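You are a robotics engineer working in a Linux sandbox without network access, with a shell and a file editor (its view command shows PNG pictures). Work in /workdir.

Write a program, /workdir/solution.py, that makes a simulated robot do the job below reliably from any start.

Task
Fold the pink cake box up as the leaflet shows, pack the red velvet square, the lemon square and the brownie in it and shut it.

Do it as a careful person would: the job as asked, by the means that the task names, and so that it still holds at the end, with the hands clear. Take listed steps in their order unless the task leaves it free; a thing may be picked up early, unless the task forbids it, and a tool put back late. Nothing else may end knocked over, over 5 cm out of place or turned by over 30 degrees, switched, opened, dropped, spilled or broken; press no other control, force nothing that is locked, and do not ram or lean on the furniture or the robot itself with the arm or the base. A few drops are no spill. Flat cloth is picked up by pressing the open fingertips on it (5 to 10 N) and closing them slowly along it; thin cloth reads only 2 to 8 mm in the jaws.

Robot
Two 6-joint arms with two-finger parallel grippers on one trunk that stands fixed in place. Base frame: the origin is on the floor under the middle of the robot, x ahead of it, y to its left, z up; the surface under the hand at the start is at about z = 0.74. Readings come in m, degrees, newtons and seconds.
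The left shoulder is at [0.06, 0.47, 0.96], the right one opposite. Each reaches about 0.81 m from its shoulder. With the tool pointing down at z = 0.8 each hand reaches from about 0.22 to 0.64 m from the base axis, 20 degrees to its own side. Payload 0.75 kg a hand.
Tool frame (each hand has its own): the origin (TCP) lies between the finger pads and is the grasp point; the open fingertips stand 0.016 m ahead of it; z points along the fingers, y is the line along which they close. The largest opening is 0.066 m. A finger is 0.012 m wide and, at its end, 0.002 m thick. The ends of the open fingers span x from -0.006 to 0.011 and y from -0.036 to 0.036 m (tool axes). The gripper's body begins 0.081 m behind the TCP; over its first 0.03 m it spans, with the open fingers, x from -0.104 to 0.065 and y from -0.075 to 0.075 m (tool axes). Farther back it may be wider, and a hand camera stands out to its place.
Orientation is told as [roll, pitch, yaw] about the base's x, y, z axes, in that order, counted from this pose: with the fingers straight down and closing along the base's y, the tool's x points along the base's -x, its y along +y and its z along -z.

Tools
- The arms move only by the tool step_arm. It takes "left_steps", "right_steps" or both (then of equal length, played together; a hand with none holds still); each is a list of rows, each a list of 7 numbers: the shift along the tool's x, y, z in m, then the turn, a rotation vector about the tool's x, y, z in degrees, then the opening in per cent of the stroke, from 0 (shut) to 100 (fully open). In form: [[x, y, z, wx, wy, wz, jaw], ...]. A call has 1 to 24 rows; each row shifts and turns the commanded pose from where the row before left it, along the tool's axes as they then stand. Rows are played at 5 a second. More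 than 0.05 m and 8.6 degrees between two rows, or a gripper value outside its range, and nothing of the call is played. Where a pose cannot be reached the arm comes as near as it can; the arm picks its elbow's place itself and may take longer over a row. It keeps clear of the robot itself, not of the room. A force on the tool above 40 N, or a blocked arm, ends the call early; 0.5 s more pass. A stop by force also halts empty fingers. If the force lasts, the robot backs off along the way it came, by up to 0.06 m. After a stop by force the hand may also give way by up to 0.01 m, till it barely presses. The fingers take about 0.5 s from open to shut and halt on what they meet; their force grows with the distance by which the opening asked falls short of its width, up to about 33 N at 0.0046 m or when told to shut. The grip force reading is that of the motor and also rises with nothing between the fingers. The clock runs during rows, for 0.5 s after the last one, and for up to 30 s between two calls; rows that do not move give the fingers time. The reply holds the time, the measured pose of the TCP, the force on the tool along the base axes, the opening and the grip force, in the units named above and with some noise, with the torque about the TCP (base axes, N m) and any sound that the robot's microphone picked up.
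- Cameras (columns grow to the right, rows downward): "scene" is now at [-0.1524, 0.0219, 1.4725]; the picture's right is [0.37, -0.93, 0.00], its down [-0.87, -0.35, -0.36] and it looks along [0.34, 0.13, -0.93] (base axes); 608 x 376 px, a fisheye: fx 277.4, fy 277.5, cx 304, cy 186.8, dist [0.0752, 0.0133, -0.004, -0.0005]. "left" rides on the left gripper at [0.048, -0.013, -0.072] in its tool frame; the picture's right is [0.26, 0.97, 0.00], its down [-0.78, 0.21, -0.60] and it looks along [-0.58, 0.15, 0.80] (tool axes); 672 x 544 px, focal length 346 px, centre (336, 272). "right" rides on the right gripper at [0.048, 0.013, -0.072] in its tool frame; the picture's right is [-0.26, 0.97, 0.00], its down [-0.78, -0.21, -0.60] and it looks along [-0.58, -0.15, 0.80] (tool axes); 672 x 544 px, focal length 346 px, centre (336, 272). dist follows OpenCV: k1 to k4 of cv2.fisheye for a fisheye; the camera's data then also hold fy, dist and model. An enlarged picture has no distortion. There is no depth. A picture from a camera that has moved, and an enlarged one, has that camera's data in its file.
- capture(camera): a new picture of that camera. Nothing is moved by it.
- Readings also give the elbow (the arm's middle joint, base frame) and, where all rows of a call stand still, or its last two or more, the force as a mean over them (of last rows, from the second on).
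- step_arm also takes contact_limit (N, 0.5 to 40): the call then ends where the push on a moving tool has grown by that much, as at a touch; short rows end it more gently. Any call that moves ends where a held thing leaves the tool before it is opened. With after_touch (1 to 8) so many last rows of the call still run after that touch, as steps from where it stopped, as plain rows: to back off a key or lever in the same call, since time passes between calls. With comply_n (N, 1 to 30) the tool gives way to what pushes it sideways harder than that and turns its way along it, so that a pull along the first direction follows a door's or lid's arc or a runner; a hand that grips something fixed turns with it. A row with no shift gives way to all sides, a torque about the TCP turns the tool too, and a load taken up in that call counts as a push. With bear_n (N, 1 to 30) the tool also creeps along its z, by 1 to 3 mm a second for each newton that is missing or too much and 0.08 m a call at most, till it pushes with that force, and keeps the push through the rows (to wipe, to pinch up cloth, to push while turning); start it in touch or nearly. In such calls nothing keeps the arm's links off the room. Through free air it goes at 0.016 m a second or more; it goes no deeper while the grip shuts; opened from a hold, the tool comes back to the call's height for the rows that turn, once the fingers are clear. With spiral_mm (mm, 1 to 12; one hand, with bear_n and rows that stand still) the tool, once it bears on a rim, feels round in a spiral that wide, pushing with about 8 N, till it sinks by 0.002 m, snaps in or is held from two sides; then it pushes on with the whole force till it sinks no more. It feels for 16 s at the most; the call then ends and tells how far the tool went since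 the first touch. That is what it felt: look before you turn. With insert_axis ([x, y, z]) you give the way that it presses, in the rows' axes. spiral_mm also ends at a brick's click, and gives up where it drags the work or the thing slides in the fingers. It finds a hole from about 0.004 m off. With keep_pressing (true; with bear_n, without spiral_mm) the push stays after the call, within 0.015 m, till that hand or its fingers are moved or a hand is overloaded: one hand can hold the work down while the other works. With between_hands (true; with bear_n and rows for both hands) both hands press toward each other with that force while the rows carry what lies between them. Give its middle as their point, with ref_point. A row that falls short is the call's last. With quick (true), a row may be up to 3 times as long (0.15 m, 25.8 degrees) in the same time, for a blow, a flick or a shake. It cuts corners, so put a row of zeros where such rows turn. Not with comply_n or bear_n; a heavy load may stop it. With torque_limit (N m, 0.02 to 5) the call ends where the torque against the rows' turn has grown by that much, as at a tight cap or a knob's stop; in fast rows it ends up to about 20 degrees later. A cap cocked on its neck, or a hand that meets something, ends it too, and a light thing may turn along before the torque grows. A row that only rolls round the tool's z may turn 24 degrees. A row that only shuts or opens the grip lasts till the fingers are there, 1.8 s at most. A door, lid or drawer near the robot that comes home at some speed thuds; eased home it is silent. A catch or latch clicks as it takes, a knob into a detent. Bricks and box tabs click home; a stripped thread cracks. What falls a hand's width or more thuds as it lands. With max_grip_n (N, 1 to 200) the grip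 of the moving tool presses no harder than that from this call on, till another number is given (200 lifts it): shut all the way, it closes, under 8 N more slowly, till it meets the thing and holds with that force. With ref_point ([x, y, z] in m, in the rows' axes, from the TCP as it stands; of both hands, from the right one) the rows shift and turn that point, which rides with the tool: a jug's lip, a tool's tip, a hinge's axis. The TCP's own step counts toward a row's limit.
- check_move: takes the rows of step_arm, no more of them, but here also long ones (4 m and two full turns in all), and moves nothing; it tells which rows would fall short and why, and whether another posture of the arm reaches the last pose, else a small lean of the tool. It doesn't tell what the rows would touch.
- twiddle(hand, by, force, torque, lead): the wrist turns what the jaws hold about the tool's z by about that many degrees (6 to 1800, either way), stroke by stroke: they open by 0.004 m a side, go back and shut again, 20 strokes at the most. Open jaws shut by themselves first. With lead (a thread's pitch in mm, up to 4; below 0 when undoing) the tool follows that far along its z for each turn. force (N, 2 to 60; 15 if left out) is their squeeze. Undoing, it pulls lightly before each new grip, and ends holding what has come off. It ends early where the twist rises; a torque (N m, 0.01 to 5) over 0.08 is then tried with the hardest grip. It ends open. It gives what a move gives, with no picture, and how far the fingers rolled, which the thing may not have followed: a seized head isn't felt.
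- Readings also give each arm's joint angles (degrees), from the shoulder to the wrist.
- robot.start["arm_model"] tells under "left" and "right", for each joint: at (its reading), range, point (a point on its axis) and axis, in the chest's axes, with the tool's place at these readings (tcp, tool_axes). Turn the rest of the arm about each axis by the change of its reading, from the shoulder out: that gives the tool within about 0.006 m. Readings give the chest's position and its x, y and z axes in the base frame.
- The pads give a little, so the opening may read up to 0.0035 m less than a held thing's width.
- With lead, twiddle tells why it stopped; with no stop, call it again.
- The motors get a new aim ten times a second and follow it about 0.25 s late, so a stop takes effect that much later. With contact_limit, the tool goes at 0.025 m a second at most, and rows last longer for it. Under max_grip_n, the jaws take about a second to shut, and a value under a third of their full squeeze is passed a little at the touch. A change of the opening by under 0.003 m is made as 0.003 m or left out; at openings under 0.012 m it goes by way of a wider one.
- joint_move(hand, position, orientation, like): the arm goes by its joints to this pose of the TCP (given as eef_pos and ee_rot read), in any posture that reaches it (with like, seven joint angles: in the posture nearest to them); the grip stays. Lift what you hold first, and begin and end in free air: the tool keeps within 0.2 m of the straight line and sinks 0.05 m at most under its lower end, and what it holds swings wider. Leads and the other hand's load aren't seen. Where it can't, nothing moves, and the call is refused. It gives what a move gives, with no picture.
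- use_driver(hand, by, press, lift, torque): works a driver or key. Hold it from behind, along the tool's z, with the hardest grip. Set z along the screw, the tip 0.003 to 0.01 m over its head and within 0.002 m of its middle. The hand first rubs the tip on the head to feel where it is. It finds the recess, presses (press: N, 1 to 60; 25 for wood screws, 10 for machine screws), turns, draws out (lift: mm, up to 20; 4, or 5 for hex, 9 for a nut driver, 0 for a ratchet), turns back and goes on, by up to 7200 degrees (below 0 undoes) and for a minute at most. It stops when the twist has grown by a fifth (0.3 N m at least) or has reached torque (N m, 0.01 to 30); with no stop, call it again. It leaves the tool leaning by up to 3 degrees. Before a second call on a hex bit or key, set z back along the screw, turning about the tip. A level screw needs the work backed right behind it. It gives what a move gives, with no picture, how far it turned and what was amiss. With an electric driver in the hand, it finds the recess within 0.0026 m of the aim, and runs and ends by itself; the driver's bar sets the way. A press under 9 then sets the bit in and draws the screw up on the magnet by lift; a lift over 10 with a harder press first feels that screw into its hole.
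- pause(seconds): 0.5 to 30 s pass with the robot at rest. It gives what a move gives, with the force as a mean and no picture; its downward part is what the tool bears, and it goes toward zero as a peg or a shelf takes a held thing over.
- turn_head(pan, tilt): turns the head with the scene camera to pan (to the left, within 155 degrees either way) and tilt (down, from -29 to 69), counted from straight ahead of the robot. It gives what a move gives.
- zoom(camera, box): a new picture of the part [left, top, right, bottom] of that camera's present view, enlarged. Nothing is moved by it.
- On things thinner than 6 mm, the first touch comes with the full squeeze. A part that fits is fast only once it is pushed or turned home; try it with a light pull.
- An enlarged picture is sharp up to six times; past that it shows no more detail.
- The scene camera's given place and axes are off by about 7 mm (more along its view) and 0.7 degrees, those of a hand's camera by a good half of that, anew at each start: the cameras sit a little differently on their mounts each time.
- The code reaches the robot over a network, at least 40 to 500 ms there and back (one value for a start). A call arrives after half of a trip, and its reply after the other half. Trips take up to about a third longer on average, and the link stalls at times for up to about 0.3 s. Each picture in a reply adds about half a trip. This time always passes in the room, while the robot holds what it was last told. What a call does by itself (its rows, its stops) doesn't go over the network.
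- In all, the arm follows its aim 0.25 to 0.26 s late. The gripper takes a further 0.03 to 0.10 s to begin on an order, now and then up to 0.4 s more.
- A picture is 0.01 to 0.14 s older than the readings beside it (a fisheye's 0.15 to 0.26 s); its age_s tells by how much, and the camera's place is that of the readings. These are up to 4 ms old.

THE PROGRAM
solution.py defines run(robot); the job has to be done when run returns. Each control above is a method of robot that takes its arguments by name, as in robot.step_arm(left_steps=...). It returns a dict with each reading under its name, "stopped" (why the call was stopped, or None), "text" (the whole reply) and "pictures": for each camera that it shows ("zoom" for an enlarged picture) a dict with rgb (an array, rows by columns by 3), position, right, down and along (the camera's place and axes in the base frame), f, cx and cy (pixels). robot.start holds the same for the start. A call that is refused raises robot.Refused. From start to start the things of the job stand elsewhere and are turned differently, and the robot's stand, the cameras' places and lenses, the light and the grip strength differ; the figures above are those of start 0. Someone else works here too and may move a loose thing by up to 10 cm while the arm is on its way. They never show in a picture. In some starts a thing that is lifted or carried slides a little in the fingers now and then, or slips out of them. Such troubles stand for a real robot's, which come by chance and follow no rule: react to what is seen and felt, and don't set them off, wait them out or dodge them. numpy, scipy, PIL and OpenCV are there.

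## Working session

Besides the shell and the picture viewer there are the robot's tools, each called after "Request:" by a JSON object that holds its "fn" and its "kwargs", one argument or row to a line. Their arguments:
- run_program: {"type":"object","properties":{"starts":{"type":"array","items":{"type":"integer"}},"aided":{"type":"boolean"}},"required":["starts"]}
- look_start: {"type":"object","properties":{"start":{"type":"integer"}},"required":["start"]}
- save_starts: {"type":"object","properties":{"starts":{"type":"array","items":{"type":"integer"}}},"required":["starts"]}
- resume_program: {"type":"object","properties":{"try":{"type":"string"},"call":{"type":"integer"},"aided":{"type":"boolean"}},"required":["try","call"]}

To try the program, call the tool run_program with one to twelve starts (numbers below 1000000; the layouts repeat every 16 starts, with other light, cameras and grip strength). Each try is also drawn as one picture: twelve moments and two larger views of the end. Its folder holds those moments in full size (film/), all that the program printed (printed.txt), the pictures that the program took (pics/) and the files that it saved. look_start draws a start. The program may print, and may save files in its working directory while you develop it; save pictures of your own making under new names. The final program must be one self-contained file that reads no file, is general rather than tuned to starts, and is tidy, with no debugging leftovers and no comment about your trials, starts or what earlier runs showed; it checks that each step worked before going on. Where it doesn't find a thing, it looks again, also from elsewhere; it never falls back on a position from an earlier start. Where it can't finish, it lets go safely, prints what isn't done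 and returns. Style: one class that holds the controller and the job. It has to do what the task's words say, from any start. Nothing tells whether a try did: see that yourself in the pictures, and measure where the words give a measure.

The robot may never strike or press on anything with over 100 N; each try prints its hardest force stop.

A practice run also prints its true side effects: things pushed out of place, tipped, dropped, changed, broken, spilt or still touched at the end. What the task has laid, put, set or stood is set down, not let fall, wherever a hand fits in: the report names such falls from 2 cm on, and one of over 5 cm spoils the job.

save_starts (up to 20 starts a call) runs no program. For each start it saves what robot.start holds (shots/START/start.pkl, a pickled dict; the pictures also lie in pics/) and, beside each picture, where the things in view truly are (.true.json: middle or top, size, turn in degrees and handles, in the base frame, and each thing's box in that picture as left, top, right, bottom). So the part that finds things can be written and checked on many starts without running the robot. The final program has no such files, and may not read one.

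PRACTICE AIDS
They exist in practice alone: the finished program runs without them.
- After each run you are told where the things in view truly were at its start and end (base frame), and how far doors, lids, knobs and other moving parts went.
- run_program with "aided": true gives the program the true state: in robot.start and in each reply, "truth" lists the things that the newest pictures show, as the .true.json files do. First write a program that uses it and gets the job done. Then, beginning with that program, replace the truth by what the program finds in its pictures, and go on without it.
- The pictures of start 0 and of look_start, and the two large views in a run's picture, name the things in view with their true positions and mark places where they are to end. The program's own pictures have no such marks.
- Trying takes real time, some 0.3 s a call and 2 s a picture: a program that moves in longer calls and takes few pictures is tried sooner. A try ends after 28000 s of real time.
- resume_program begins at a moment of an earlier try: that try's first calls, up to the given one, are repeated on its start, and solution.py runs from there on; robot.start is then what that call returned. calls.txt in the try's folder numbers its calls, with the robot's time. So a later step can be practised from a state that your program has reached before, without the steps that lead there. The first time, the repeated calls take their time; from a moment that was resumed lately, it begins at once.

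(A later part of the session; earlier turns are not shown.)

```bash
cd /workdir && cat src/p1_head.py
```

```text
"""Fold a roll-end cake box from its flat blank, pack three cake squares in it and shut it.

Frames. The base frame is in metres. The box frame is in millimetres: its origin is under the
middle of the box's floor, u points toward the lid, v to the left and z up. Hand motions are
written for the left hand in the box frame and are mirrored in v for the right hand.
A hinge angle is 0 when flat and 90 when its panel stands as in the finished box.
"""
from collections import namedtuple
from types import SimpleNamespace

import cv2
import numpy as np
from scipy.optimize import least_squares
from scipy.spatial.transform import Rotation

BOTH = ('left', 'right')
SIDE = {'left': 1, 'right': -1}
OTHER = {'left': 'right', 'right': 'left'}
U, V, UP = np.eye(3)
ZERO = np.zeros(3)

TABLE = 0.74                            # m
CARD = 2.8                              # mm, thickness of the board
WORK_PLACE = np.array([0.37, 0., 0.])   # x, y (m) and heading (rad) at which the box is folded
EAR_IN = 42                             # degrees; from there on the side wall pushes an ear home
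CAKE_SIDE = 46.                         # mm

STROKE = 66.                            # mm, widest opening of the jaws
TIP = np.array([0.0022, 0., 0.016])     # middle of the fingertips' ends, from the TCP
POINT_DOWN = np.diag([-1., 1., -1.])    # tool axes at roll = pitch = yaw = 0
JOINTS = [0, 1, 3, 4, 5, 6]             # those of the seven readings that move
STIFFNESS = np.array([70., 200., 260., 12., 40., 10.])              # N m / rad
FRICTION = np.radians([0.14, 1.0, 0.4, 0.15, 0.2, 0.15])            # lag of each joint
# Spread of an arm's unknowns: joint offsets, tip offset, base offset, bending under its weight.
ARM_SPREAD = np.r_[np.radians([1, 1, 1, 2, 2, 3]), [0.003] * 3, [0.001] * 3, np.radians([1, 2, 5, 5])]

# Where the hands' cameras view the flat blank from: u, v, z (mm), roll, pitch and spin (degrees).
SURVEY = [(-30, 130, 120, -10, 10, 0), (-30, 140, 80, -15, 20, -55), (0, 130, 100, -35, 15, -30),
          (20, 120, 90, -45, 0, 0), (-30, 110, 90, -40, -10, 30), (-50, 120, 110, -20, 0, 60),
          (-60, 120, 70, -10, 10, 20), (-60, 120, 100, -30, -15, -40)]

# A waypoint: middle of the fingertips (mm), tool axes, opening (mm), force (N) and moment (N m).
Way = namedtuple('Way', 'p R jaw force moment', defaults=(0., ZERO, ZERO))
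Panel = namedtuple('Panel', 'parent pivot axis shape')
Camera = namedtuple('Camera', 'p R f centre')


class Trouble(Exception):
    """A step can't go on as planned."""


def sind(a):
    return np.sin(np.radians(a))


def cosd(a):
    return np.cos(np.radians(a))


def unit(v):
    return np.asarray(v, float) / np.linalg.norm(v)


def expm(w):
    return cv2.Rodrigues(np.asarray(w, float))[0]


def logm(R):
    return Rotation.from_matrix(R).as_rotvec()


def turn(axis, degrees):
    return expm(np.asarray(axis) * np.radians(degrees))


def nearest_rotation(M):
    u, _, vt = np.linalg.svd(M)
    return u @ vt


def from_rpy(angles):
    return Rotation.from_euler('xyz', angles, degrees=True).as_matrix() @ POINT_DOWN


def to_rpy(R):
    return Rotation.from_matrix(R @ POINT_DOWN).as_euler('xyz', degrees=True)


def frame(z, y):
    """Tool axes with the fingers along z, closing as nearly as may be along y."""
    z = unit(z)
    y = unit(y - z * np.dot(y, z))
    return np.column_stack([np.cross(y, z), y, z])


def leaning(du, dv, x=None, y=None):
    """Tool axes with the wrist leaning off the vertical by du and dv degrees, and one more axis given."""
    tilt = np.hypot(du, dv) + 1e-9
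    z = -np.array([du * sind(tilt) / tilt, dv * sind(tilt) / tilt, cosd(tilt)])
    return frame(z, np.cross(z, x) if y is None else y)


def pinhole(picture):
    axes = nearest_rotation(np.column_stack([picture['right'], picture['down'], picture['along']]))
    return Camera(np.array(picture['position']), axes, picture['f'], np.array([picture['cx'], picture['cy']]))


def rays(cam, uv):
    return np.dstack([(uv - cam.centre) / cam.f, np.ones(uv.shape[:2])]) @ cam.R.T


def project(cam, X):
    """Pixels of the points X in a pinhole camera."""
    Y = (X - cam.p) @ cam.R
    return cam.centre + cam.f * Y[..., :2] / np.maximum(Y[..., 2:], 1e-3)


def sample(image, uv):
    uv = (uv - .5).astype('f4')
    return cv2.remap(image, uv[..., 0], uv[..., 1], cv2.INTER_LINEAR, borderMode=cv2.BORDER_REPLICATE)


def blur(image, sigma):
    return cv2.GaussianBlur(np.asarray(image, 'f4'), (0, 0), sigma)


def disc(size):
    return cv2.getStructuringElement(cv2.MORPH_ELLIPSE, (size, size))


def arc(u, v, radius, angles):
    return [(u + radius * cosd(a), v + radius * sind(a)) for a in angles]


def blank_panels():
    """The panels of the flat blank, each after the one it hangs on."""
    def whole(half):
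        return half + [(u, -v) for u, v in half[::-1] if v]

    panels = {
        'base': (None, (0, 0), V, whole([(-44, 108), (44, 108)])),
        'front': ('base', (-44, 0), V, whole(arc(-102, 0, 11, range(0, 91, 30)) + [(-102, 105), (-44, 105)])),
        'back': ('base', (44, 0), -V, whole([(44, 105), (102, 105)])),
        'lid': ('back', (102, 0), -V, whole([(102, 97.2), (186.2, 97.2)])),
        'flap': ('lid', (186.2, 0), -V, whole([(186.2, 92)] + arc(216.3, 70.5, 21.5, range(90, -1, -18))))}
    ear = [(47.2, 105), (47.2, 140.5), (50.8, 144), (84.3, 144), (99.3, 119), (99.3, 105)]
    wing = [(104.6, 97.2), (105.7, 106), (109.3, 115), (122.3, 131), (141, 145), (162.8, 145), (178.8, 97.2)]
    for side, g in SIDE.items():
        for name, parent, shape in [
                ('front ear', 'front', [(-u, v) for u, v in ear[::-1]]),
                ('back ear', 'back', ear),
                ('wing', 'lid', wing),
                ('outer', 'base', [(-45.3, 108), (-45.3, 166), (45.3, 166), (45.3, 108)]),
                ('top', side + ' outer', [(-41.6, 166), (-41.6, 173), (41.6, 173), (41.6, 166)]),
                ('inner', side + ' top', [(-41.6, 173), (-38.6, 227.6), (38.6, 227.6), (41.6, 173)])]:
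            panels[f'{side} {name}'] = (parent, (0, g * shape[0][1]), g * U, [(u, g * v) for u, v in shape][::g])
    return {name: Panel(parent, np.array([*pivot, CARD / 2]), axis, np.array(shape, float))
            for name, (parent, pivot, axis, shape) in panels.items()}


PANELS = blank_panels()
HINGES = list(PANELS)[1:]


def panel_poses(angles):
    """For each panel the rotation and shift that take it from the flat blank to the box frame."""
    poses = {'base': (np.eye(3), ZERO)}
    for name in HINGES:
        panel = PANELS[name]
        R, t = poses[panel.parent]
        Q = turn(panel.axis, angles.get(name, 0))
        poses[name] = (R @ Q, t + R @ (panel.pivot - Q @ panel.pivot))
    return poses


def side_point(outer, top, inner, r, gap=0.):
    """The point on the left inner wall's lower face that lies r mm from its crease, and the wall's normal."""
    R, t = panel_poses({'left outer': outer, 'left top': top, 'left inner': inner})['left inner']
    return R @ [0, 173 + r, -gap] + t, R[:, 2]


def blank_map():
    """A map of the flat blank, two cells a millimetre, that holds each panel's number plus one."""
    cells = np.zeros((1000, 1000), 'u1')
    for k, panel in enumerate(PANELS.values()):
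        cv2.fillPoly(cells, [np.int32((panel.shape[:, ::-1] * 2 + 499.5) * 16)], k + 1, shift=4)
    return cells


BLANK_MAP = blank_map()


def panel_at(P):
    cell = np.clip(P[..., :2] * 2 + 500, 0, 999).astype(int)
    return BLANK_MAP[cell[..., 0], cell[..., 1]].astype(int) - 1


def cut_edges():
    """Points along the blank's cut edges, with their outward normals, lengths and panels."""
    rows = []
    for k, panel in enumerate(PANELS.values()):
        for a, b in zip(panel.shape, np.roll(panel.shape, -1, 0)):
            length = np.linalg.norm(b - a)
            count = int(length / 4) + 1
            normal = np.array([a[1] - b[1], b[0] - a[0]]) / length
            for j in range(count):
                p = a + (b - a) * (j + .5) / count
                if panel_at(p + normal) < 0:
                    rows.append([*p, CARD / 2, *normal, 0, length / count, k])
    rows = np.array(rows)
    return SimpleNamespace(p=rows[:, :3], normal=rows[:, 3:6], length=rows[:, 6], panel=rows[:, 7].astype(int))


CUTS = cut_edges()


def draw_card(cam, angles, shape):
    """The box at half the picture's size: 1 on its pink faces, 0 beside it and on its cut edges."""
    poses = panel_poses(angles).values()
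    image = np.zeros(np.multiply(shape, 4), 'u1')
    for (R, t), panel in zip(poses, PANELS.values()):
        flat = panel.shape @ R.T[:2] + t
        uv = project(cam, np.vstack([flat, flat + CARD * R[:, 2]]))
        cv2.fillConvexPoly(image, cv2.convexHull(np.int32((uv * 2 - .5) * 16)), 255, shift=4)
    image = cv2.resize(image, shape[::-1], interpolation=cv2.INTER_AREA).astype('f4') / 255
    R, t = map(np.array, zip(*poses))
    X = np.einsum('nij,nj->ni', R[CUTS.panel], CUTS.p) + t[CUTS.panel]
    distance = np.linalg.norm(cam.p - X, axis=1)
    ray = (cam.p - X) / distance[:, None]
    facing = np.einsum('nij,nj,ni->n', R[CUTS.panel], CUTS.normal, ray)
    area = facing * CUTS.length * CARD * (cam.f / distance / 2) ** 2
    X, ray, area = X[area > 0], ray[area > 0], area[area > 0]
    start, way = (X - t[:, None]) @ R, ray @ R
    reach = (CARD / 2 - start[..., 2]) / (way[..., 2] + 1e-9)
    hidden = ((reach > 1) & (panel_at(start + reach[..., None] * way) == np.arange(len(R))[:, None])).any(0)
    cell, part = np.divmod(np.clip(project(cam, X[~hidden]) / 2 - .5, 0, np.subtract(shape[::-1], 2)), 1)
    for corner in ((0, 0), (0, 1), (1, 0), (1, 1)):
        col, row = (cell.astype(int) + corner).T
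        np.subtract.at(image, (row, col), area[~hidden] * np.abs(1 - part - corner).prod(1))
    return image


def halved(image):
    return cv2.resize(np.float32(image), (image.shape[1] // 2, image.shape[0] // 2), interpolation=cv2.INTER_AREA)


def pinkness(rgb):
    """At half size: how pink each pixel is, whatever its shade, and where no black arm is in the way."""
    smooth = blur(rgb, .8)
    r, g, b = smooth.transpose(2, 0, 1)
    excess = (r - g * np.percentile((r / (g + 1))[g > 50], 30)) * (b > .55 * g)
    level = np.percentile(excess, 95)
    around = np.maximum(cv2.dilate(excess, disc(5)), cv2.morphologyEx(excess, cv2.MORPH_CLOSE, disc(11)))
    pink = np.clip((excess / np.maximum(around, .45 * level) - .15) / .7, 0, 1)
    black = cv2.morphologyEx(np.uint8(smooth.max(2) < .42 * np.median(r)), cv2.MORPH_OPEN, disc(11))
    return halved(pink), 1 - halved(cv2.dilate(black, disc(13)))


def table_grid(spacing, height=0.):
    """Points of the base frame, so many mm apart and above the table, over the part that the job uses."""
    x, y = np.mgrid[160:700:spacing, -520:460:spacing]
    return np.dstack([x, y, np.full(x.shape, height)]) / 1000 + UP * TABLE


def descend(model, view, x, prior, spread, steps, blurs):
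    """Gauss-Newton, from coarse to fine, on the difference between model(x) and the view's pinkness."""
    for sigma in blurs:
        def residuals(x):
            return blur((model(x) - view.pink) * view.weight, sigma)[::2, ::2].ravel()

        r, h = residuals(x), steps * sigma / 1.5
        J = np.array([residuals(x + e * h) - r for e in np.eye(len(x))]).T / h
        used = np.abs(J).sum(1) > 1e-5
        J = J[used]
        for k in range(3):
            r = (residuals(x) if k else r)[used]
            weighted = J.T * (6 / sigma / (1 + (r / .4) ** 2))
            x = x - np.linalg.solve(weighted @ J + np.diag(spread ** -2.), weighted @ r + (x - prior) / spread ** 2)
    return x


def fit_edges(guess, X, along, out, contrast, reaches, spread):
    """Move a camera until the edge points X fall on the steps that contrast() finds across them."""
    def moved(x):
        return guess._replace(p=guess.p + x[:3], R=expm(x[3:]) @ guess.R)

    x, stay, index = np.zeros(6), np.diag(np.array(spread) ** -2.), np.arange(len(X))
    for reach in reaches:
        cam = moved(x)
        uv = project(cam, X)
        normal = (project(cam, X + along * 1e-4) - uv)[:, ::-1] * [-1, 1]
        normal /= np.linalg.norm(normal, axis=1, keepdims=True) + 1e-12
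        normal *= np.sign(((project(cam, X + out * 1e-3) - uv) * normal).sum(1, keepdims=True))
        offsets = np.arange(-reach - 1, reach + 1.1, .5)
        steps = contrast(uv[:, None] + normal[:, None] * offsets[:, None])
        offsets = offsets[2:-2]
        k = np.clip((steps * np.exp(-.5 * (offsets / reach) ** 2)).argmax(1), 1, len(offsets) - 2)
        before, peak, after = (steps[index, k + j] for j in (-1, 0, 1))
        shift = offsets[k] + np.clip(.25 * (before - after) / np.minimum(before - 2 * peak + after, -1e-3), -.5, .5)
        found = (peak > 15) & ((X - cam.p) @ cam.R[:, 2] > .03)
        J = np.column_stack([((project(moved(x + e * 1e-5), X) - uv) * normal).sum(1) / 1e-5 for e in np.eye(6)])
        dx, scale = np.zeros(6), max(reach / 5, .6)
        for _ in range(6):
            weighted = J.T * (found / (scale ** 2 + (shift - J @ dx) ** 2))
            dx = np.linalg.solve(weighted @ J + stay, weighted @ shift - stay @ x)
        x = x + dx
    return SimpleNamespace(cam=moved(x), found=found.sum(), matched=(found & (np.abs(shift - J @ dx) < 1.5)).sum(),
                           covariance=2 * np.linalg.inv(weighted @ J + stay))
```

```bash
cd /workdir && cat src/p2_arm.py
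```

```text
def touching(p, R, toward, jaw=0., force=ZERO):
    """The waypoint that puts at p that corner of the fingertips which is foremost along `toward`."""
    corner = np.clip(8 * R.T @ unit(toward), -1, 1) * [4.9, 2.2 + jaw / 2, 0]
    return Way(np.asarray(p, float) - R @ corner, R, jaw, np.asarray(force, float))


def drawn_back(way, distance):
    """The same waypoint, unloaded and that far back along the fingers."""
    return Way(way.p - way.R[:, 2] * distance, way.R, way.jaw)


class CakeBoxJob:
    """The controller of both arms, their eyes and the job itself."""

    def __init__(self, robot):
        self.robot = robot
        self.reply = robot.start
        self.clicks = 0
        self.box = WORK_PLACE.copy()
        self.angle = dict.fromkeys(HINGES, 0.)
        self.expected = {}
        self.locked = set()
        self.packed = {}
        self.head = SimpleNamespace(fisheye=None, error=np.zeros(6), backdrop=None)
        self.arm = {}
        chest = np.array(robot.start['chest position'])
        for hand in BOTH:
            model = robot.start['arm_model'][hand]
            arm = self.arm[hand] = SimpleNamespace(
                q0=np.radians(model['at'])[JOINTS], limits=np.radians(model['range'])[JOINTS],
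                points=np.array(model['point'])[JOINTS] + chest,
                axes=np.array([unit(model['axis'][i]) for i in JOINTS]),
                tcp=np.array(model['tcp']) + chest, tool=nearest_rotation(np.array(model['tool_axes']).T),
                errors=np.zeros(len(ARM_SPREAD)), camera=None, jaw=STROKE)
            self.take_over(hand)

    # ------------------------------------------------------------------ kinematics

    def nominal(self, hand, q):
        """The TCP, the tool axes and the joints' points and axes as the robot itself reckons them."""
        arm = self.arm[hand]
        R, t = np.eye(3), ZERO
        points, axes = np.empty((2, 6, 3))
        for i in range(6):
            points[i], axes[i] = R @ arm.points[i] + t, R @ arm.axes[i]
            R = R @ expm(arm.axes[i] * (q[i] - arm.q0[i]))
            t = points[i] - R @ arm.points[i]
        return R @ arm.tcp + t, R @ arm.tool, points, axes

    def levers(self, hand, q):
        """The lever that the arm's weight has about each joint."""
        p, R, points, axes = self.nominal(hand, q)
        reach = np.array([points[4]] * 3 + [p - .09 * R[:, 2]] * 3) - points
        return axes[:, 0] * reach[:, 1] - axes[:, 1] * reach[:, 0]

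    def actual(self, hand, q, errors=None):
        """Like nominal, but for the fingertips and with the arm's measured errors."""
        e = self.arm[hand].errors if errors is None else errors
        p, R, points, axes = self.nominal(hand, q + e[:6] + np.r_[0, e[12:16], 0] * self.levers(hand, q))
        return p + R @ (e[6:9] + TIP) + e[9:12], R, points, axes

    def sag(self, hand, q):
        """How far each joint hangs off its command."""
        return np.radians([0, -2.4, -.6, -1, -1, 0] * self.levers(hand, q) + [0, -.72, -.2, 0, 0, 0])

    def inverse(self, hand, p, R, q):
        """The joints near q that put the fingertips at p, R, and by how much they miss it."""
        low, high = self.arm[hand].limits.T
        for _ in range(40):
            t, Q, points, axes = self.actual(hand, q)
            miss = np.r_[p - t, .2 * logm(R @ Q.T)]
            if np.linalg.norm(miss) < 3e-5:
                break
            J = np.vstack([np.cross(axes, t - points).T, .2 * axes.T])
            dq = np.linalg.solve(J.T @ J + 2e-5 * np.eye(6), J.T @ miss)
            q = np.clip(q + dq * min(1, .3 / np.abs(dq).max()), low + .04, high - .04)
        return q, np.linalg.norm(miss)

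    def posture(self, hand, p, R):
        """The joints for a pose, with the forearm twisted least."""
        found = [self.inverse(hand, p, R, np.r_[np.radians([45, 10, 85, 0, 60]), roll]) for roll in (-2, 0, 2)]
        q, miss = min(found, key=lambda f: f[1] + 1e-4 * abs(f[0][3]))
        if miss > .003:
            raise Trouble('a pose is out of reach')
        return q

    def joints(self, hand):
        """The joint readings, sharpened by the finer reading of the tool's pose."""
        q = np.radians(self.reply[hand + '_joint angles'])[JOINTS]
        p, R, points, axes = self.nominal(hand, q)
        J = np.vstack([5 * np.cross(axes, p - points).T, axes.T])
        miss = np.r_[5 * (self.reply[hand + '_eef_pos'] - p), logm(from_rpy(self.reply[hand + '_ee_rot']) @ R.T)]
        return q + np.linalg.solve(J.T @ J + np.eye(6), J.T @ miss)

    def box_frame(self, box=None):
        x, y, heading = self.box if box is None else box
        return np.array([x, y, TABLE]), expm(UP * heading)

    def to_base(self, hand, way, box=None):
        origin, axes = self.box_frame(box)
        mirror = np.diag([1., SIDE[hand], 1.])
        axes = axes @ mirror
        return Way(origin + axes @ way.p / 1000, axes @ way.R @ mirror, way.jaw,
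                   axes @ way.force, axes @ way.moment * SIDE[hand])

    def to_box(self, hand, q):
        origin, axes = self.box_frame()
        mirror = np.diag([1., SIDE[hand], 1.])
        p, R = self.actual(hand, q)[:2]
        return Way(mirror @ axes.T @ (p - origin) * 1000, mirror @ axes.T @ R @ mirror, self.arm[hand].jaw)

    def aim(self, hand):
        """The waypoint at which the hand was last told to be, without its load."""
        return self.to_box(hand, self.arm[hand].q)

    def opening(self, hand):
        return self.reply[hand + '_opening'] * 1000

    # ------------------------------------------------------------------ motion

    def take_over(self, hand):
        """Start afresh from where the arm stands."""
        arm = self.arm[hand]
        arm.q = self.joints(hand)
        arm.command = self.nominal(hand, arm.q - self.sag(hand, arm.q))[:2]
        arm.load, arm.sense = np.zeros((2, 6))
        arm.lead = {1: FRICTION, -1: -FRICTION}

    def anchor(self, hand):
        """Make the robot's commanded pose the very one on record here."""
        arm = self.arm[hand]
        p, R = arm.command
        self.reply = self.robot.joint_move(hand=hand, position=p.tolist(), orientation=to_rpy(R).tolist(),
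                                           like=np.degrees(np.insert(arm.q, 2, 0)).tolist())

    def rows(self, hand, path):
        """Rows for step_arm that lead by the joints' sag, their friction and the wanted load."""
        arm = self.arm[hand]
        rows = []
        for q, jaw, load in path:
            arm.sense = np.where(np.abs(q - arm.q) > np.radians(.03), np.sign(q - arm.q), arm.sense)
            arm.q, arm.jaw, arm.load = q, jaw, load
            tip, _, points, axes = self.actual(hand, q)
            push = (np.cross(axes, tip - points) @ load[:3] + axes @ load[3:]) / STIFFNESS
            lead = arm.lead[1] * (arm.sense > 0) + arm.lead[-1] * (arm.sense < 0)
            p, R = self.nominal(hand, q + push + lead - self.sag(hand, q))[:2]
            at, C = arm.command
            shift, spin = C.T @ (p - at), logm(C.T @ R)
            share = 1 / max(1, np.linalg.norm(shift) / .0495, np.linalg.norm(spin) / .149)
            row = np.round(np.r_[shift * share, np.degrees(spin * share), np.clip(jaw / STROKE, 0, 1) * 100], 5)
            arm.command = (at + C @ row[:3], C @ expm(np.radians(row[3:6])))
            rows.append(row.tolist())
        return rows

    def play(self, paths, hold=0, **options):
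        """Play joint paths together. A stop by force is Trouble; a lost grip only ends the paths."""
        count = max(map(len, paths.values())) + hold
        rows = {hand: self.rows(hand, path + path[-1:] * (count - len(path))) for hand, path in paths.items()}
        for k in range(0, count, 24):
            self.reply = self.robot.step_arm(**{hand + '_steps': r[k:k + 24] for hand, r in rows.items()}, **options)
            self.clicks += 'click' in (self.reply.get('heard') or '')
            why = self.reply['stopped']
            if why:
                for hand in BOTH:
                    self.take_over(hand)
                    self.arm[hand].jaw = rows[hand][k][6] / 100 * STROKE if hand in rows else self.arm[hand].jaw
                for hand in BOTH:
                    self.anchor(hand)
                if 'left the tool' not in why:
                    raise Trouble('the arm was stopped: ' + why)
                return

    def line(self, hand, goals, step, ang, start=None):
        """A joint path along straight lines through waypoints in the base frame."""
        arm = self.arm[hand]
        q, jaw, load = start or (arm.q, arm.jaw, arm.load)
        p, R = self.actual(hand, q)[:2]
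        path = []
        for goal in goals:
            spin, end = logm(R.T @ goal.R), np.r_[goal.force, goal.moment]
            count = int(max(np.linalg.norm(goal.p - p) * 1000 / step, np.degrees(np.linalg.norm(spin)) / ang) - .01) + 1
            for k in np.arange(1, count + 1) / count:
                q, miss = self.inverse(hand, p + (goal.p - p) * k, R @ expm(spin * k), q)
                if miss > .003:
                    raise Trouble('a path is out of reach')
                path.append((q, jaw + (goal.jaw - jaw) * k, load + (end - load) * k))
            p, R, jaw, load = goal.p, goal.R, goal.jaw, end
        return path

    @staticmethod
    def each(hands, plan):
        """Pairs of a hand and its plan; the plan is the same for all, or a function of the hand."""
        return [(hand, plan(hand) if callable(plan) else plan) for hand in BOTH if hand in hands]

    def go(self, hands, ways, step=25, ang=5, hold=0, **options):
        """Move along straight lines, by at most step mm and ang degrees a row, then hold for some rows."""
        self.play({hand: self.line(hand, [self.to_base(hand, way) for way in plan], step, ang)
                   for hand, plan in self.each(hands, ways)}, hold, **options)

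    def fly(self, hands, way, height, box=None):
        """Rise to that height, cross over while the hand turns by its joints, and come down on the waypoint."""
        paths = {}
        for hand, plan in self.each(hands, way):
            arm = self.arm[hand]
            goal = self.to_base(hand, plan, box)
            here, R = self.actual(hand, arm.q)[:2]
            start, end = (np.r_[p[:2], max(p[2], TABLE + height / 1000)] for p in (here, goal.p))
            path = self.line(hand, [Way(start, R, arm.jaw)], 40, 8)
            q0, q1 = path[-1][0], self.posture(hand, end, goal.R)
            count = int(max(np.abs(q1 - q0).max() / .11, np.linalg.norm(end - start) / .035, 2)) + 1
            for k in np.arange(1, count + 1) / count:
                q = q0 + (q1 - q0) * k
                q = self.inverse(hand, start + (end - start) * k, self.actual(hand, q)[1], q)[0]
                path.append((q, goal.jaw, np.zeros(6)))
            paths[hand] = path + self.line(hand, [goal], 30, 8, path[-1])
        self.play(paths, 1)

    def settle(self, hands, within=1.2, rounds=4):
        """In free air, correct each joint's lead until the fingertips stand within so many mm of their aim."""
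        for _ in range(rounds):
            paths = {}
            for hand, arm in self.each(hands, self.arm.get):
                q = self.joints(hand)
                if np.linalg.norm(self.to_box(hand, q).p - self.aim(hand).p) < within:
                    continue
                lag = arm.q - q
                off = np.abs(lag) > np.radians([.04, .04, .06, .12, .12, .3])
                for sense in (1, -1):
                    arm.lead[sense] = arm.lead[sense] + .8 * np.clip(lag, -.01, .01) * (arm.sense == sense) * off
                arm.sense = np.where(off, np.sign(lag), arm.sense)
                paths[hand] = [(arm.q, arm.jaw, arm.load)]
            if not paths:
                return
            self.play(paths, 1)

    def set_jaws(self, hands, jaw, hold, **options):
        """Take the load off where the hands stand, and open or shut them."""
        self.go(hands, lambda hand: [self.aim(hand)._replace(jaw=jaw)], hold=hold, **options)

    def let_go(self, hands, jaw, distance):
        self.set_jaws(hands, jaw, 2)
        self.go(hands, lambda hand: [drawn_back(self.aim(hand), distance)])

    def rise(self, hands, height):
        self.go(hands, lambda hand: [self.aim(hand)._replace(p=self.aim(hand).p + UP * height)], step=10)

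    def rest(self, hands=BOTH):
        """Take the hands to the sides, out of the head camera's way."""
        self.fly(hands, lambda hand: Way(np.array([-40., 370, 160]), leaning(0, 5, x=-U), self.arm[hand].jaw),
                 100, WORK_PLACE)

    def back_off(self):
        """Free both hands from whatever they hold or touch."""
        for hand in BOTH:
            if abs(self.aim(hand).p[1]) < 330:
                self.let_go(hand, max(self.opening(hand), 25), 50)
```

```bash
cd /workdir && cat src/p3_eyes.py
```

```text
    # ------------------------------------------------------------------ hand cameras

    def hand_view(self, hand):
        picture = self.robot.capture(camera=hand)['pictures'][hand]
        return SimpleNamespace(hand=hand, q=self.joints(hand), rgb=picture['rgb'], given=pinhole(picture))

    def hand_camera(self, view, errors=None):
        p, R = self.actual(view.hand, view.q, errors)[:2]
        offset, axes = self.arm[view.hand].camera
        return view.given._replace(p=p + R @ offset, R=R @ axes)

    def find_camera_mount(self, hand, views):
        """Place a hand's camera relative to the fingertips, by the open fingers' outlines in its pictures."""
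        image = blur(np.median([view.rgb.max(2) for view in views], 0), .8)
        given = views[0].given
        guess = given._replace(p=np.array([.0483, -.0128 * SIDE[hand], -.0728]),
                               R=self.nominal(hand, views[0].q)[1].T @ given.R)
        X, along = [], []
        for g in (1, -1):
            for corner, slope in (([-.0027, g * .0333, .016], [-.351, g * .0955, -1]),
                                  ([.0071, g * .0355, .016], [.202, g * .4385, -1])):
                X += [np.add(corner, np.multiply(slope, d)) for d in np.linspace(.002, .04, 12)]
                along += [slope] * 12
            X += [[x, g * .0333, .016] for x in np.linspace(-.001, .005, 6)]
            along += [U] * 6
        X = np.array(X)
        inside = np.column_stack([np.full(len(X), .002), np.sign(X[:, 1]) * .0345, X[:, 2] - .004])

        def contrast(uv):
            v = sample(image, uv)
            return (v[:, 4:] - v[:, :-4]) * (v[:, :-4] < 100)

        cam = fit_edges(guess, X, np.array(along), X - inside, contrast, (45, 30, 15, 8, 4, 3), [.004] * 6).cam
        self.arm[hand].camera = (cam.p - TIP, cam.R)

    def locate_camera(self, view):
        """Fit a hand camera's pose in the box frame (in metres) to the outline of the flat blank."""
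        rgb = blur(view.rgb, .8)
        pink = rgb[..., 0] - rgb[..., 1]
        square = np.ones((9, 9), 'u1')
        dark = cv2.dilate(cv2.morphologyEx(np.uint8(rgb.max(2) < 75), cv2.MORPH_OPEN, square), square).astype('f4')
        clear = panel_at(CUTS.p + 6 * CUTS.normal) < 0
        X, out = (CUTS.p[clear] + UP * CARD / 2) / 1000, CUTS.normal[clear]

        def contrast(uv):
            v = sample(pink, uv)
            seen = (uv > 3).all(2) & (uv < np.subtract(pink.shape[::-1], 3)).all(2) & (sample(dark, uv) == 0)
            return (v[:, :-4] - v[:, 4:]) * seen[:, 2:-2]

        origin, axes = self.box_frame()
        cam = self.hand_camera(view)
        guess = cam._replace(p=axes.T @ (cam.p - origin), R=axes.T @ cam.R)
        return fit_edges(guess, X, np.cross(out, UP), out, contrast, (60, 50, 40, 30, 20, 14, 8, 5, 4, 4),
                         [.02] * 3 + [.12] * 3)

    def survey(self):
        """Measure the arms' errors and the blank's pose from both hands' pictures of the flat blank."""
        views = []
        place = np.r_[np.clip(self.box[0], .34, .40), self.box[1], 0]
        for k, (u, v, z, roll, pitch, spin) in enumerate(SURVEY):
            way = Way(np.array([u, v, z], float), from_rpy([roll, pitch, 0]) @ turn(UP, spin), STROKE)
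            if k == 0:
                self.fly(BOTH, way, 150, place)
            else:
                self.play({hand: self.line(hand, [self.to_base(hand, way, place)], 25, 5) for hand in BOTH}, 1)
            self.settle(BOTH)
            views += [self.hand_view(hand) for hand in BOTH]
        for hand in BOTH:
            self.find_camera_mount(hand, [view for view in views if view.hand == hand])
        fits = [(view, self.locate_camera(view)) for view in views]
        floor = np.diag([.0005] * 3 + [.002] * 3) ** 2
        fits = [(view, fit.cam, np.linalg.cholesky(np.linalg.inv(fit.covariance + floor)).T)
                for view, fit in fits if fit.matched > max(70, .85 * fit.found)]
        if min(sum(view.hand == hand for view, _, _ in fits) for hand in BOTH) < 5:
            return False

        def residuals(x):
            errors = dict(zip(BOTH, x[3:].reshape(2, -1)))
            origin, axes = self.box_frame(x[:3])
            terms = [e / ARM_SPREAD for e in errors.values()]
            for view, seen, weight in fits:
                cam = self.hand_camera(view, errors[view.hand])
                terms.append(weight @ np.r_[axes.T @ (cam.p - origin) - seen.p, logm(axes.T @ cam.R @ seen.R.T)])
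            return np.concatenate(terms)

        fit = least_squares(residuals, np.r_[self.box, np.zeros(2 * len(ARM_SPREAD))],
                            x_scale=.01, loss='soft_l1', f_scale=2, max_nfev=12)
        if np.std(fit.fun) > 2.5:
            return False
        self.box = fit.x[:3]
        for hand, errors in zip(BOTH, fit.x[3:].reshape(2, -1)):
            self.arm[hand].errors = errors
        return True

    # ------------------------------------------------------------------ head camera

    def head_view(self, point, half_width, half_height=None):
        """An enlarged picture around a point in the base frame; its size is in pixels of the plain view."""
        eye = self.head.fisheye
        ray = pinhole(eye).R.T @ (point - eye['position'])
        K = np.array([[eye['f'], 0, eye['cx']], [0, eye['fy'], eye['cy']], [0, 0, 1]])
        centre = cv2.fisheye.distortPoints((ray[:2] / ray[2])[None, None], K, np.array(eye['dist']))[0, 0]
        half = np.array([half_width, half_height or half_width])
        box = np.r_[centre - half, centre + half].astype(int).tolist()
        picture = self.robot.zoom(camera='scene', box=box)['pictures']['zoom']
        return SimpleNamespace(rgb=picture['rgb'], given=pinhole(picture))

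    def head_camera(self, view, error=None):
        """The view's camera, shifted and turned about the work place by its measured error."""
        error = self.head.error if error is None else error
        pivot = np.array([WORK_PLACE[0] + .05, 0, TABLE])
        Q = expm(error[3:])
        return view.given._replace(p=pivot + Q @ (view.given.p - pivot) + error[:3], R=Q @ view.given.R)

    def box_view(self):
        """A picture of the box with its pinkness and how much each pixel counts."""
        origin, axes = self.box_frame()
        view = self.head_view(origin + axes @ [.04, 0, .02], 64 if len(self.locked) == 2 else 86)
        view.pink, view.weight = pinkness(view.rgb)
        if self.head.backdrop:
            earlier, mask = self.head.backdrop
            pixels = np.dstack(np.meshgrid(*(np.arange(1., n, 2) for n in view.rgb.shape[1::-1])))
            view.weight *= 1 - sample(mask, project(earlier, view.given.p + rays(view.given, pixels)) / 2)
        return view

    def draw_box(self, cam, box, angles, shape):
        origin, axes = self.box_frame(box)
        return draw_card(cam._replace(p=axes.T @ (cam.p - origin) * 1000, R=axes.T @ cam.R), angles, shape)

    def find_blank(self):
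        """Find the flat blank anywhere on the table before the robot."""
        view = self.head_view(np.array([.42, 0, TABLE]), 150, 90)
        cells = table_grid(4)
        pink = sample(pinkness(view.rgb)[0], project(self.head_camera(view), cells) / 2)
        pink = cv2.copyMakeBorder(pink, *[63] * 4, cv2.BORDER_CONSTANT, value=0)
        offsets = np.dstack(np.mgrid[-252:253:4, -252:253:4])
        best = (0,)
        for heading in range(-88, 90, 2):
            shape = np.float32(panel_at(offsets @ turn(UP, heading)[:2, :2]) >= 0)
            template = 1.5 * shape - .5 * cv2.dilate(shape, disc(13))
            _, score, _, (col, row) = cv2.minMaxLoc(cv2.matchTemplate(pink, template, cv2.TM_CCORR) / shape.sum())
            best = max(best, (score, *cells[row, col, :2], np.radians(heading)))
        if best[0] < .7:
            return False
        self.box = np.array(best[1:])
        return True

    def align_head_camera(self, view):
        """Correct the head camera so that it shows the flat blank where the hands' cameras found it."""
        def model(error):
            return self.draw_box(self.head_camera(view, error), self.box, {}, view.pink.shape)

        self.head.error = descend(model, view, np.zeros(6), np.zeros(6), np.array([.015] * 3 + [.012] * 3),
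                                  np.array([.001, .001, .003, .01, .01, .005]), (10, 8, 4, 4, 2, 1.2, 1.2))
        blank = cv2.dilate(model(self.head.error), disc(9))
        other = cv2.dilate(np.float32((view.pink > .3) & (blank < .1)), disc(5))
        self.head.backdrop = (view.given, cv2.copyMakeBorder(other[1:-1, 1:-1], *[1] * 4, cv2.BORDER_CONSTANT, value=0))

    def track(self, view):
        """Fit the box's pose and hinge angles to a picture; tell the share of the box that doesn't match."""
        cam = self.head_camera(view)
        prior = np.r_[self.box, [self.expected.get(n, self.angle[n]) for n in HINGES]]
        spread = np.r_[.02, .02, .1, [25 if n in self.expected else 2 if n == 'lid' else 6 for n in HINGES]]
        steps = np.r_[.001, .001, .008, [1 if n in ('back', 'lid') or 'outer' in n else 2 for n in HINGES]]

        def model(x):
            return self.draw_box(cam, x[:3], dict(zip(HINGES, x[3:])), view.pink.shape)

        def cost(x):
            wrong = np.minimum(blur((model(x) - view.pink) * view.weight, 1.5) ** 2, .3)
            return wrong.sum() + 2 * np.log1p(((x - prior) / spread) ** 2).sum()

        def scan(x, names):
            for k, name in enumerate(HINGES, 3):
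                if name in names:
                    x = min([x] + [np.r_[x[:k], a, x[k + 1:]] for a in range(0, 112, 3)], key=cost)
            return x

        stiff = np.r_[1, 1, 1, [.1 if n in ('back', 'lid') else .01 for n in HINGES]]
        x = descend(model, view, prior, prior, spread * stiff, steps, (10, 6, 3))
        x = descend(model, view, scan(x, ['front', *self.expected]), prior, spread / 4, steps, (4, 2))
        x = descend(model, view, scan(x, self.expected), prior, spread, steps, (2, 1.2, 1.2))
        drawn = model(x)
        wrong = np.abs(blur((drawn - view.pink) * view.weight, 1.5)) * (cv2.dilate(drawn, disc(11)) > .5) > .5
        return x, wrong.sum() / max(drawn.sum(), 1)

    def look(self):
        """With the hands at rest, see where the box stands and how far each hinge is folded."""
        self.rest()
        view = self.box_view()
        x, misfit = self.track(view)
        self.box, self.angle = x[:3], dict(zip(HINGES, x[3:]))
        self.expected = {}
        return misfit
```

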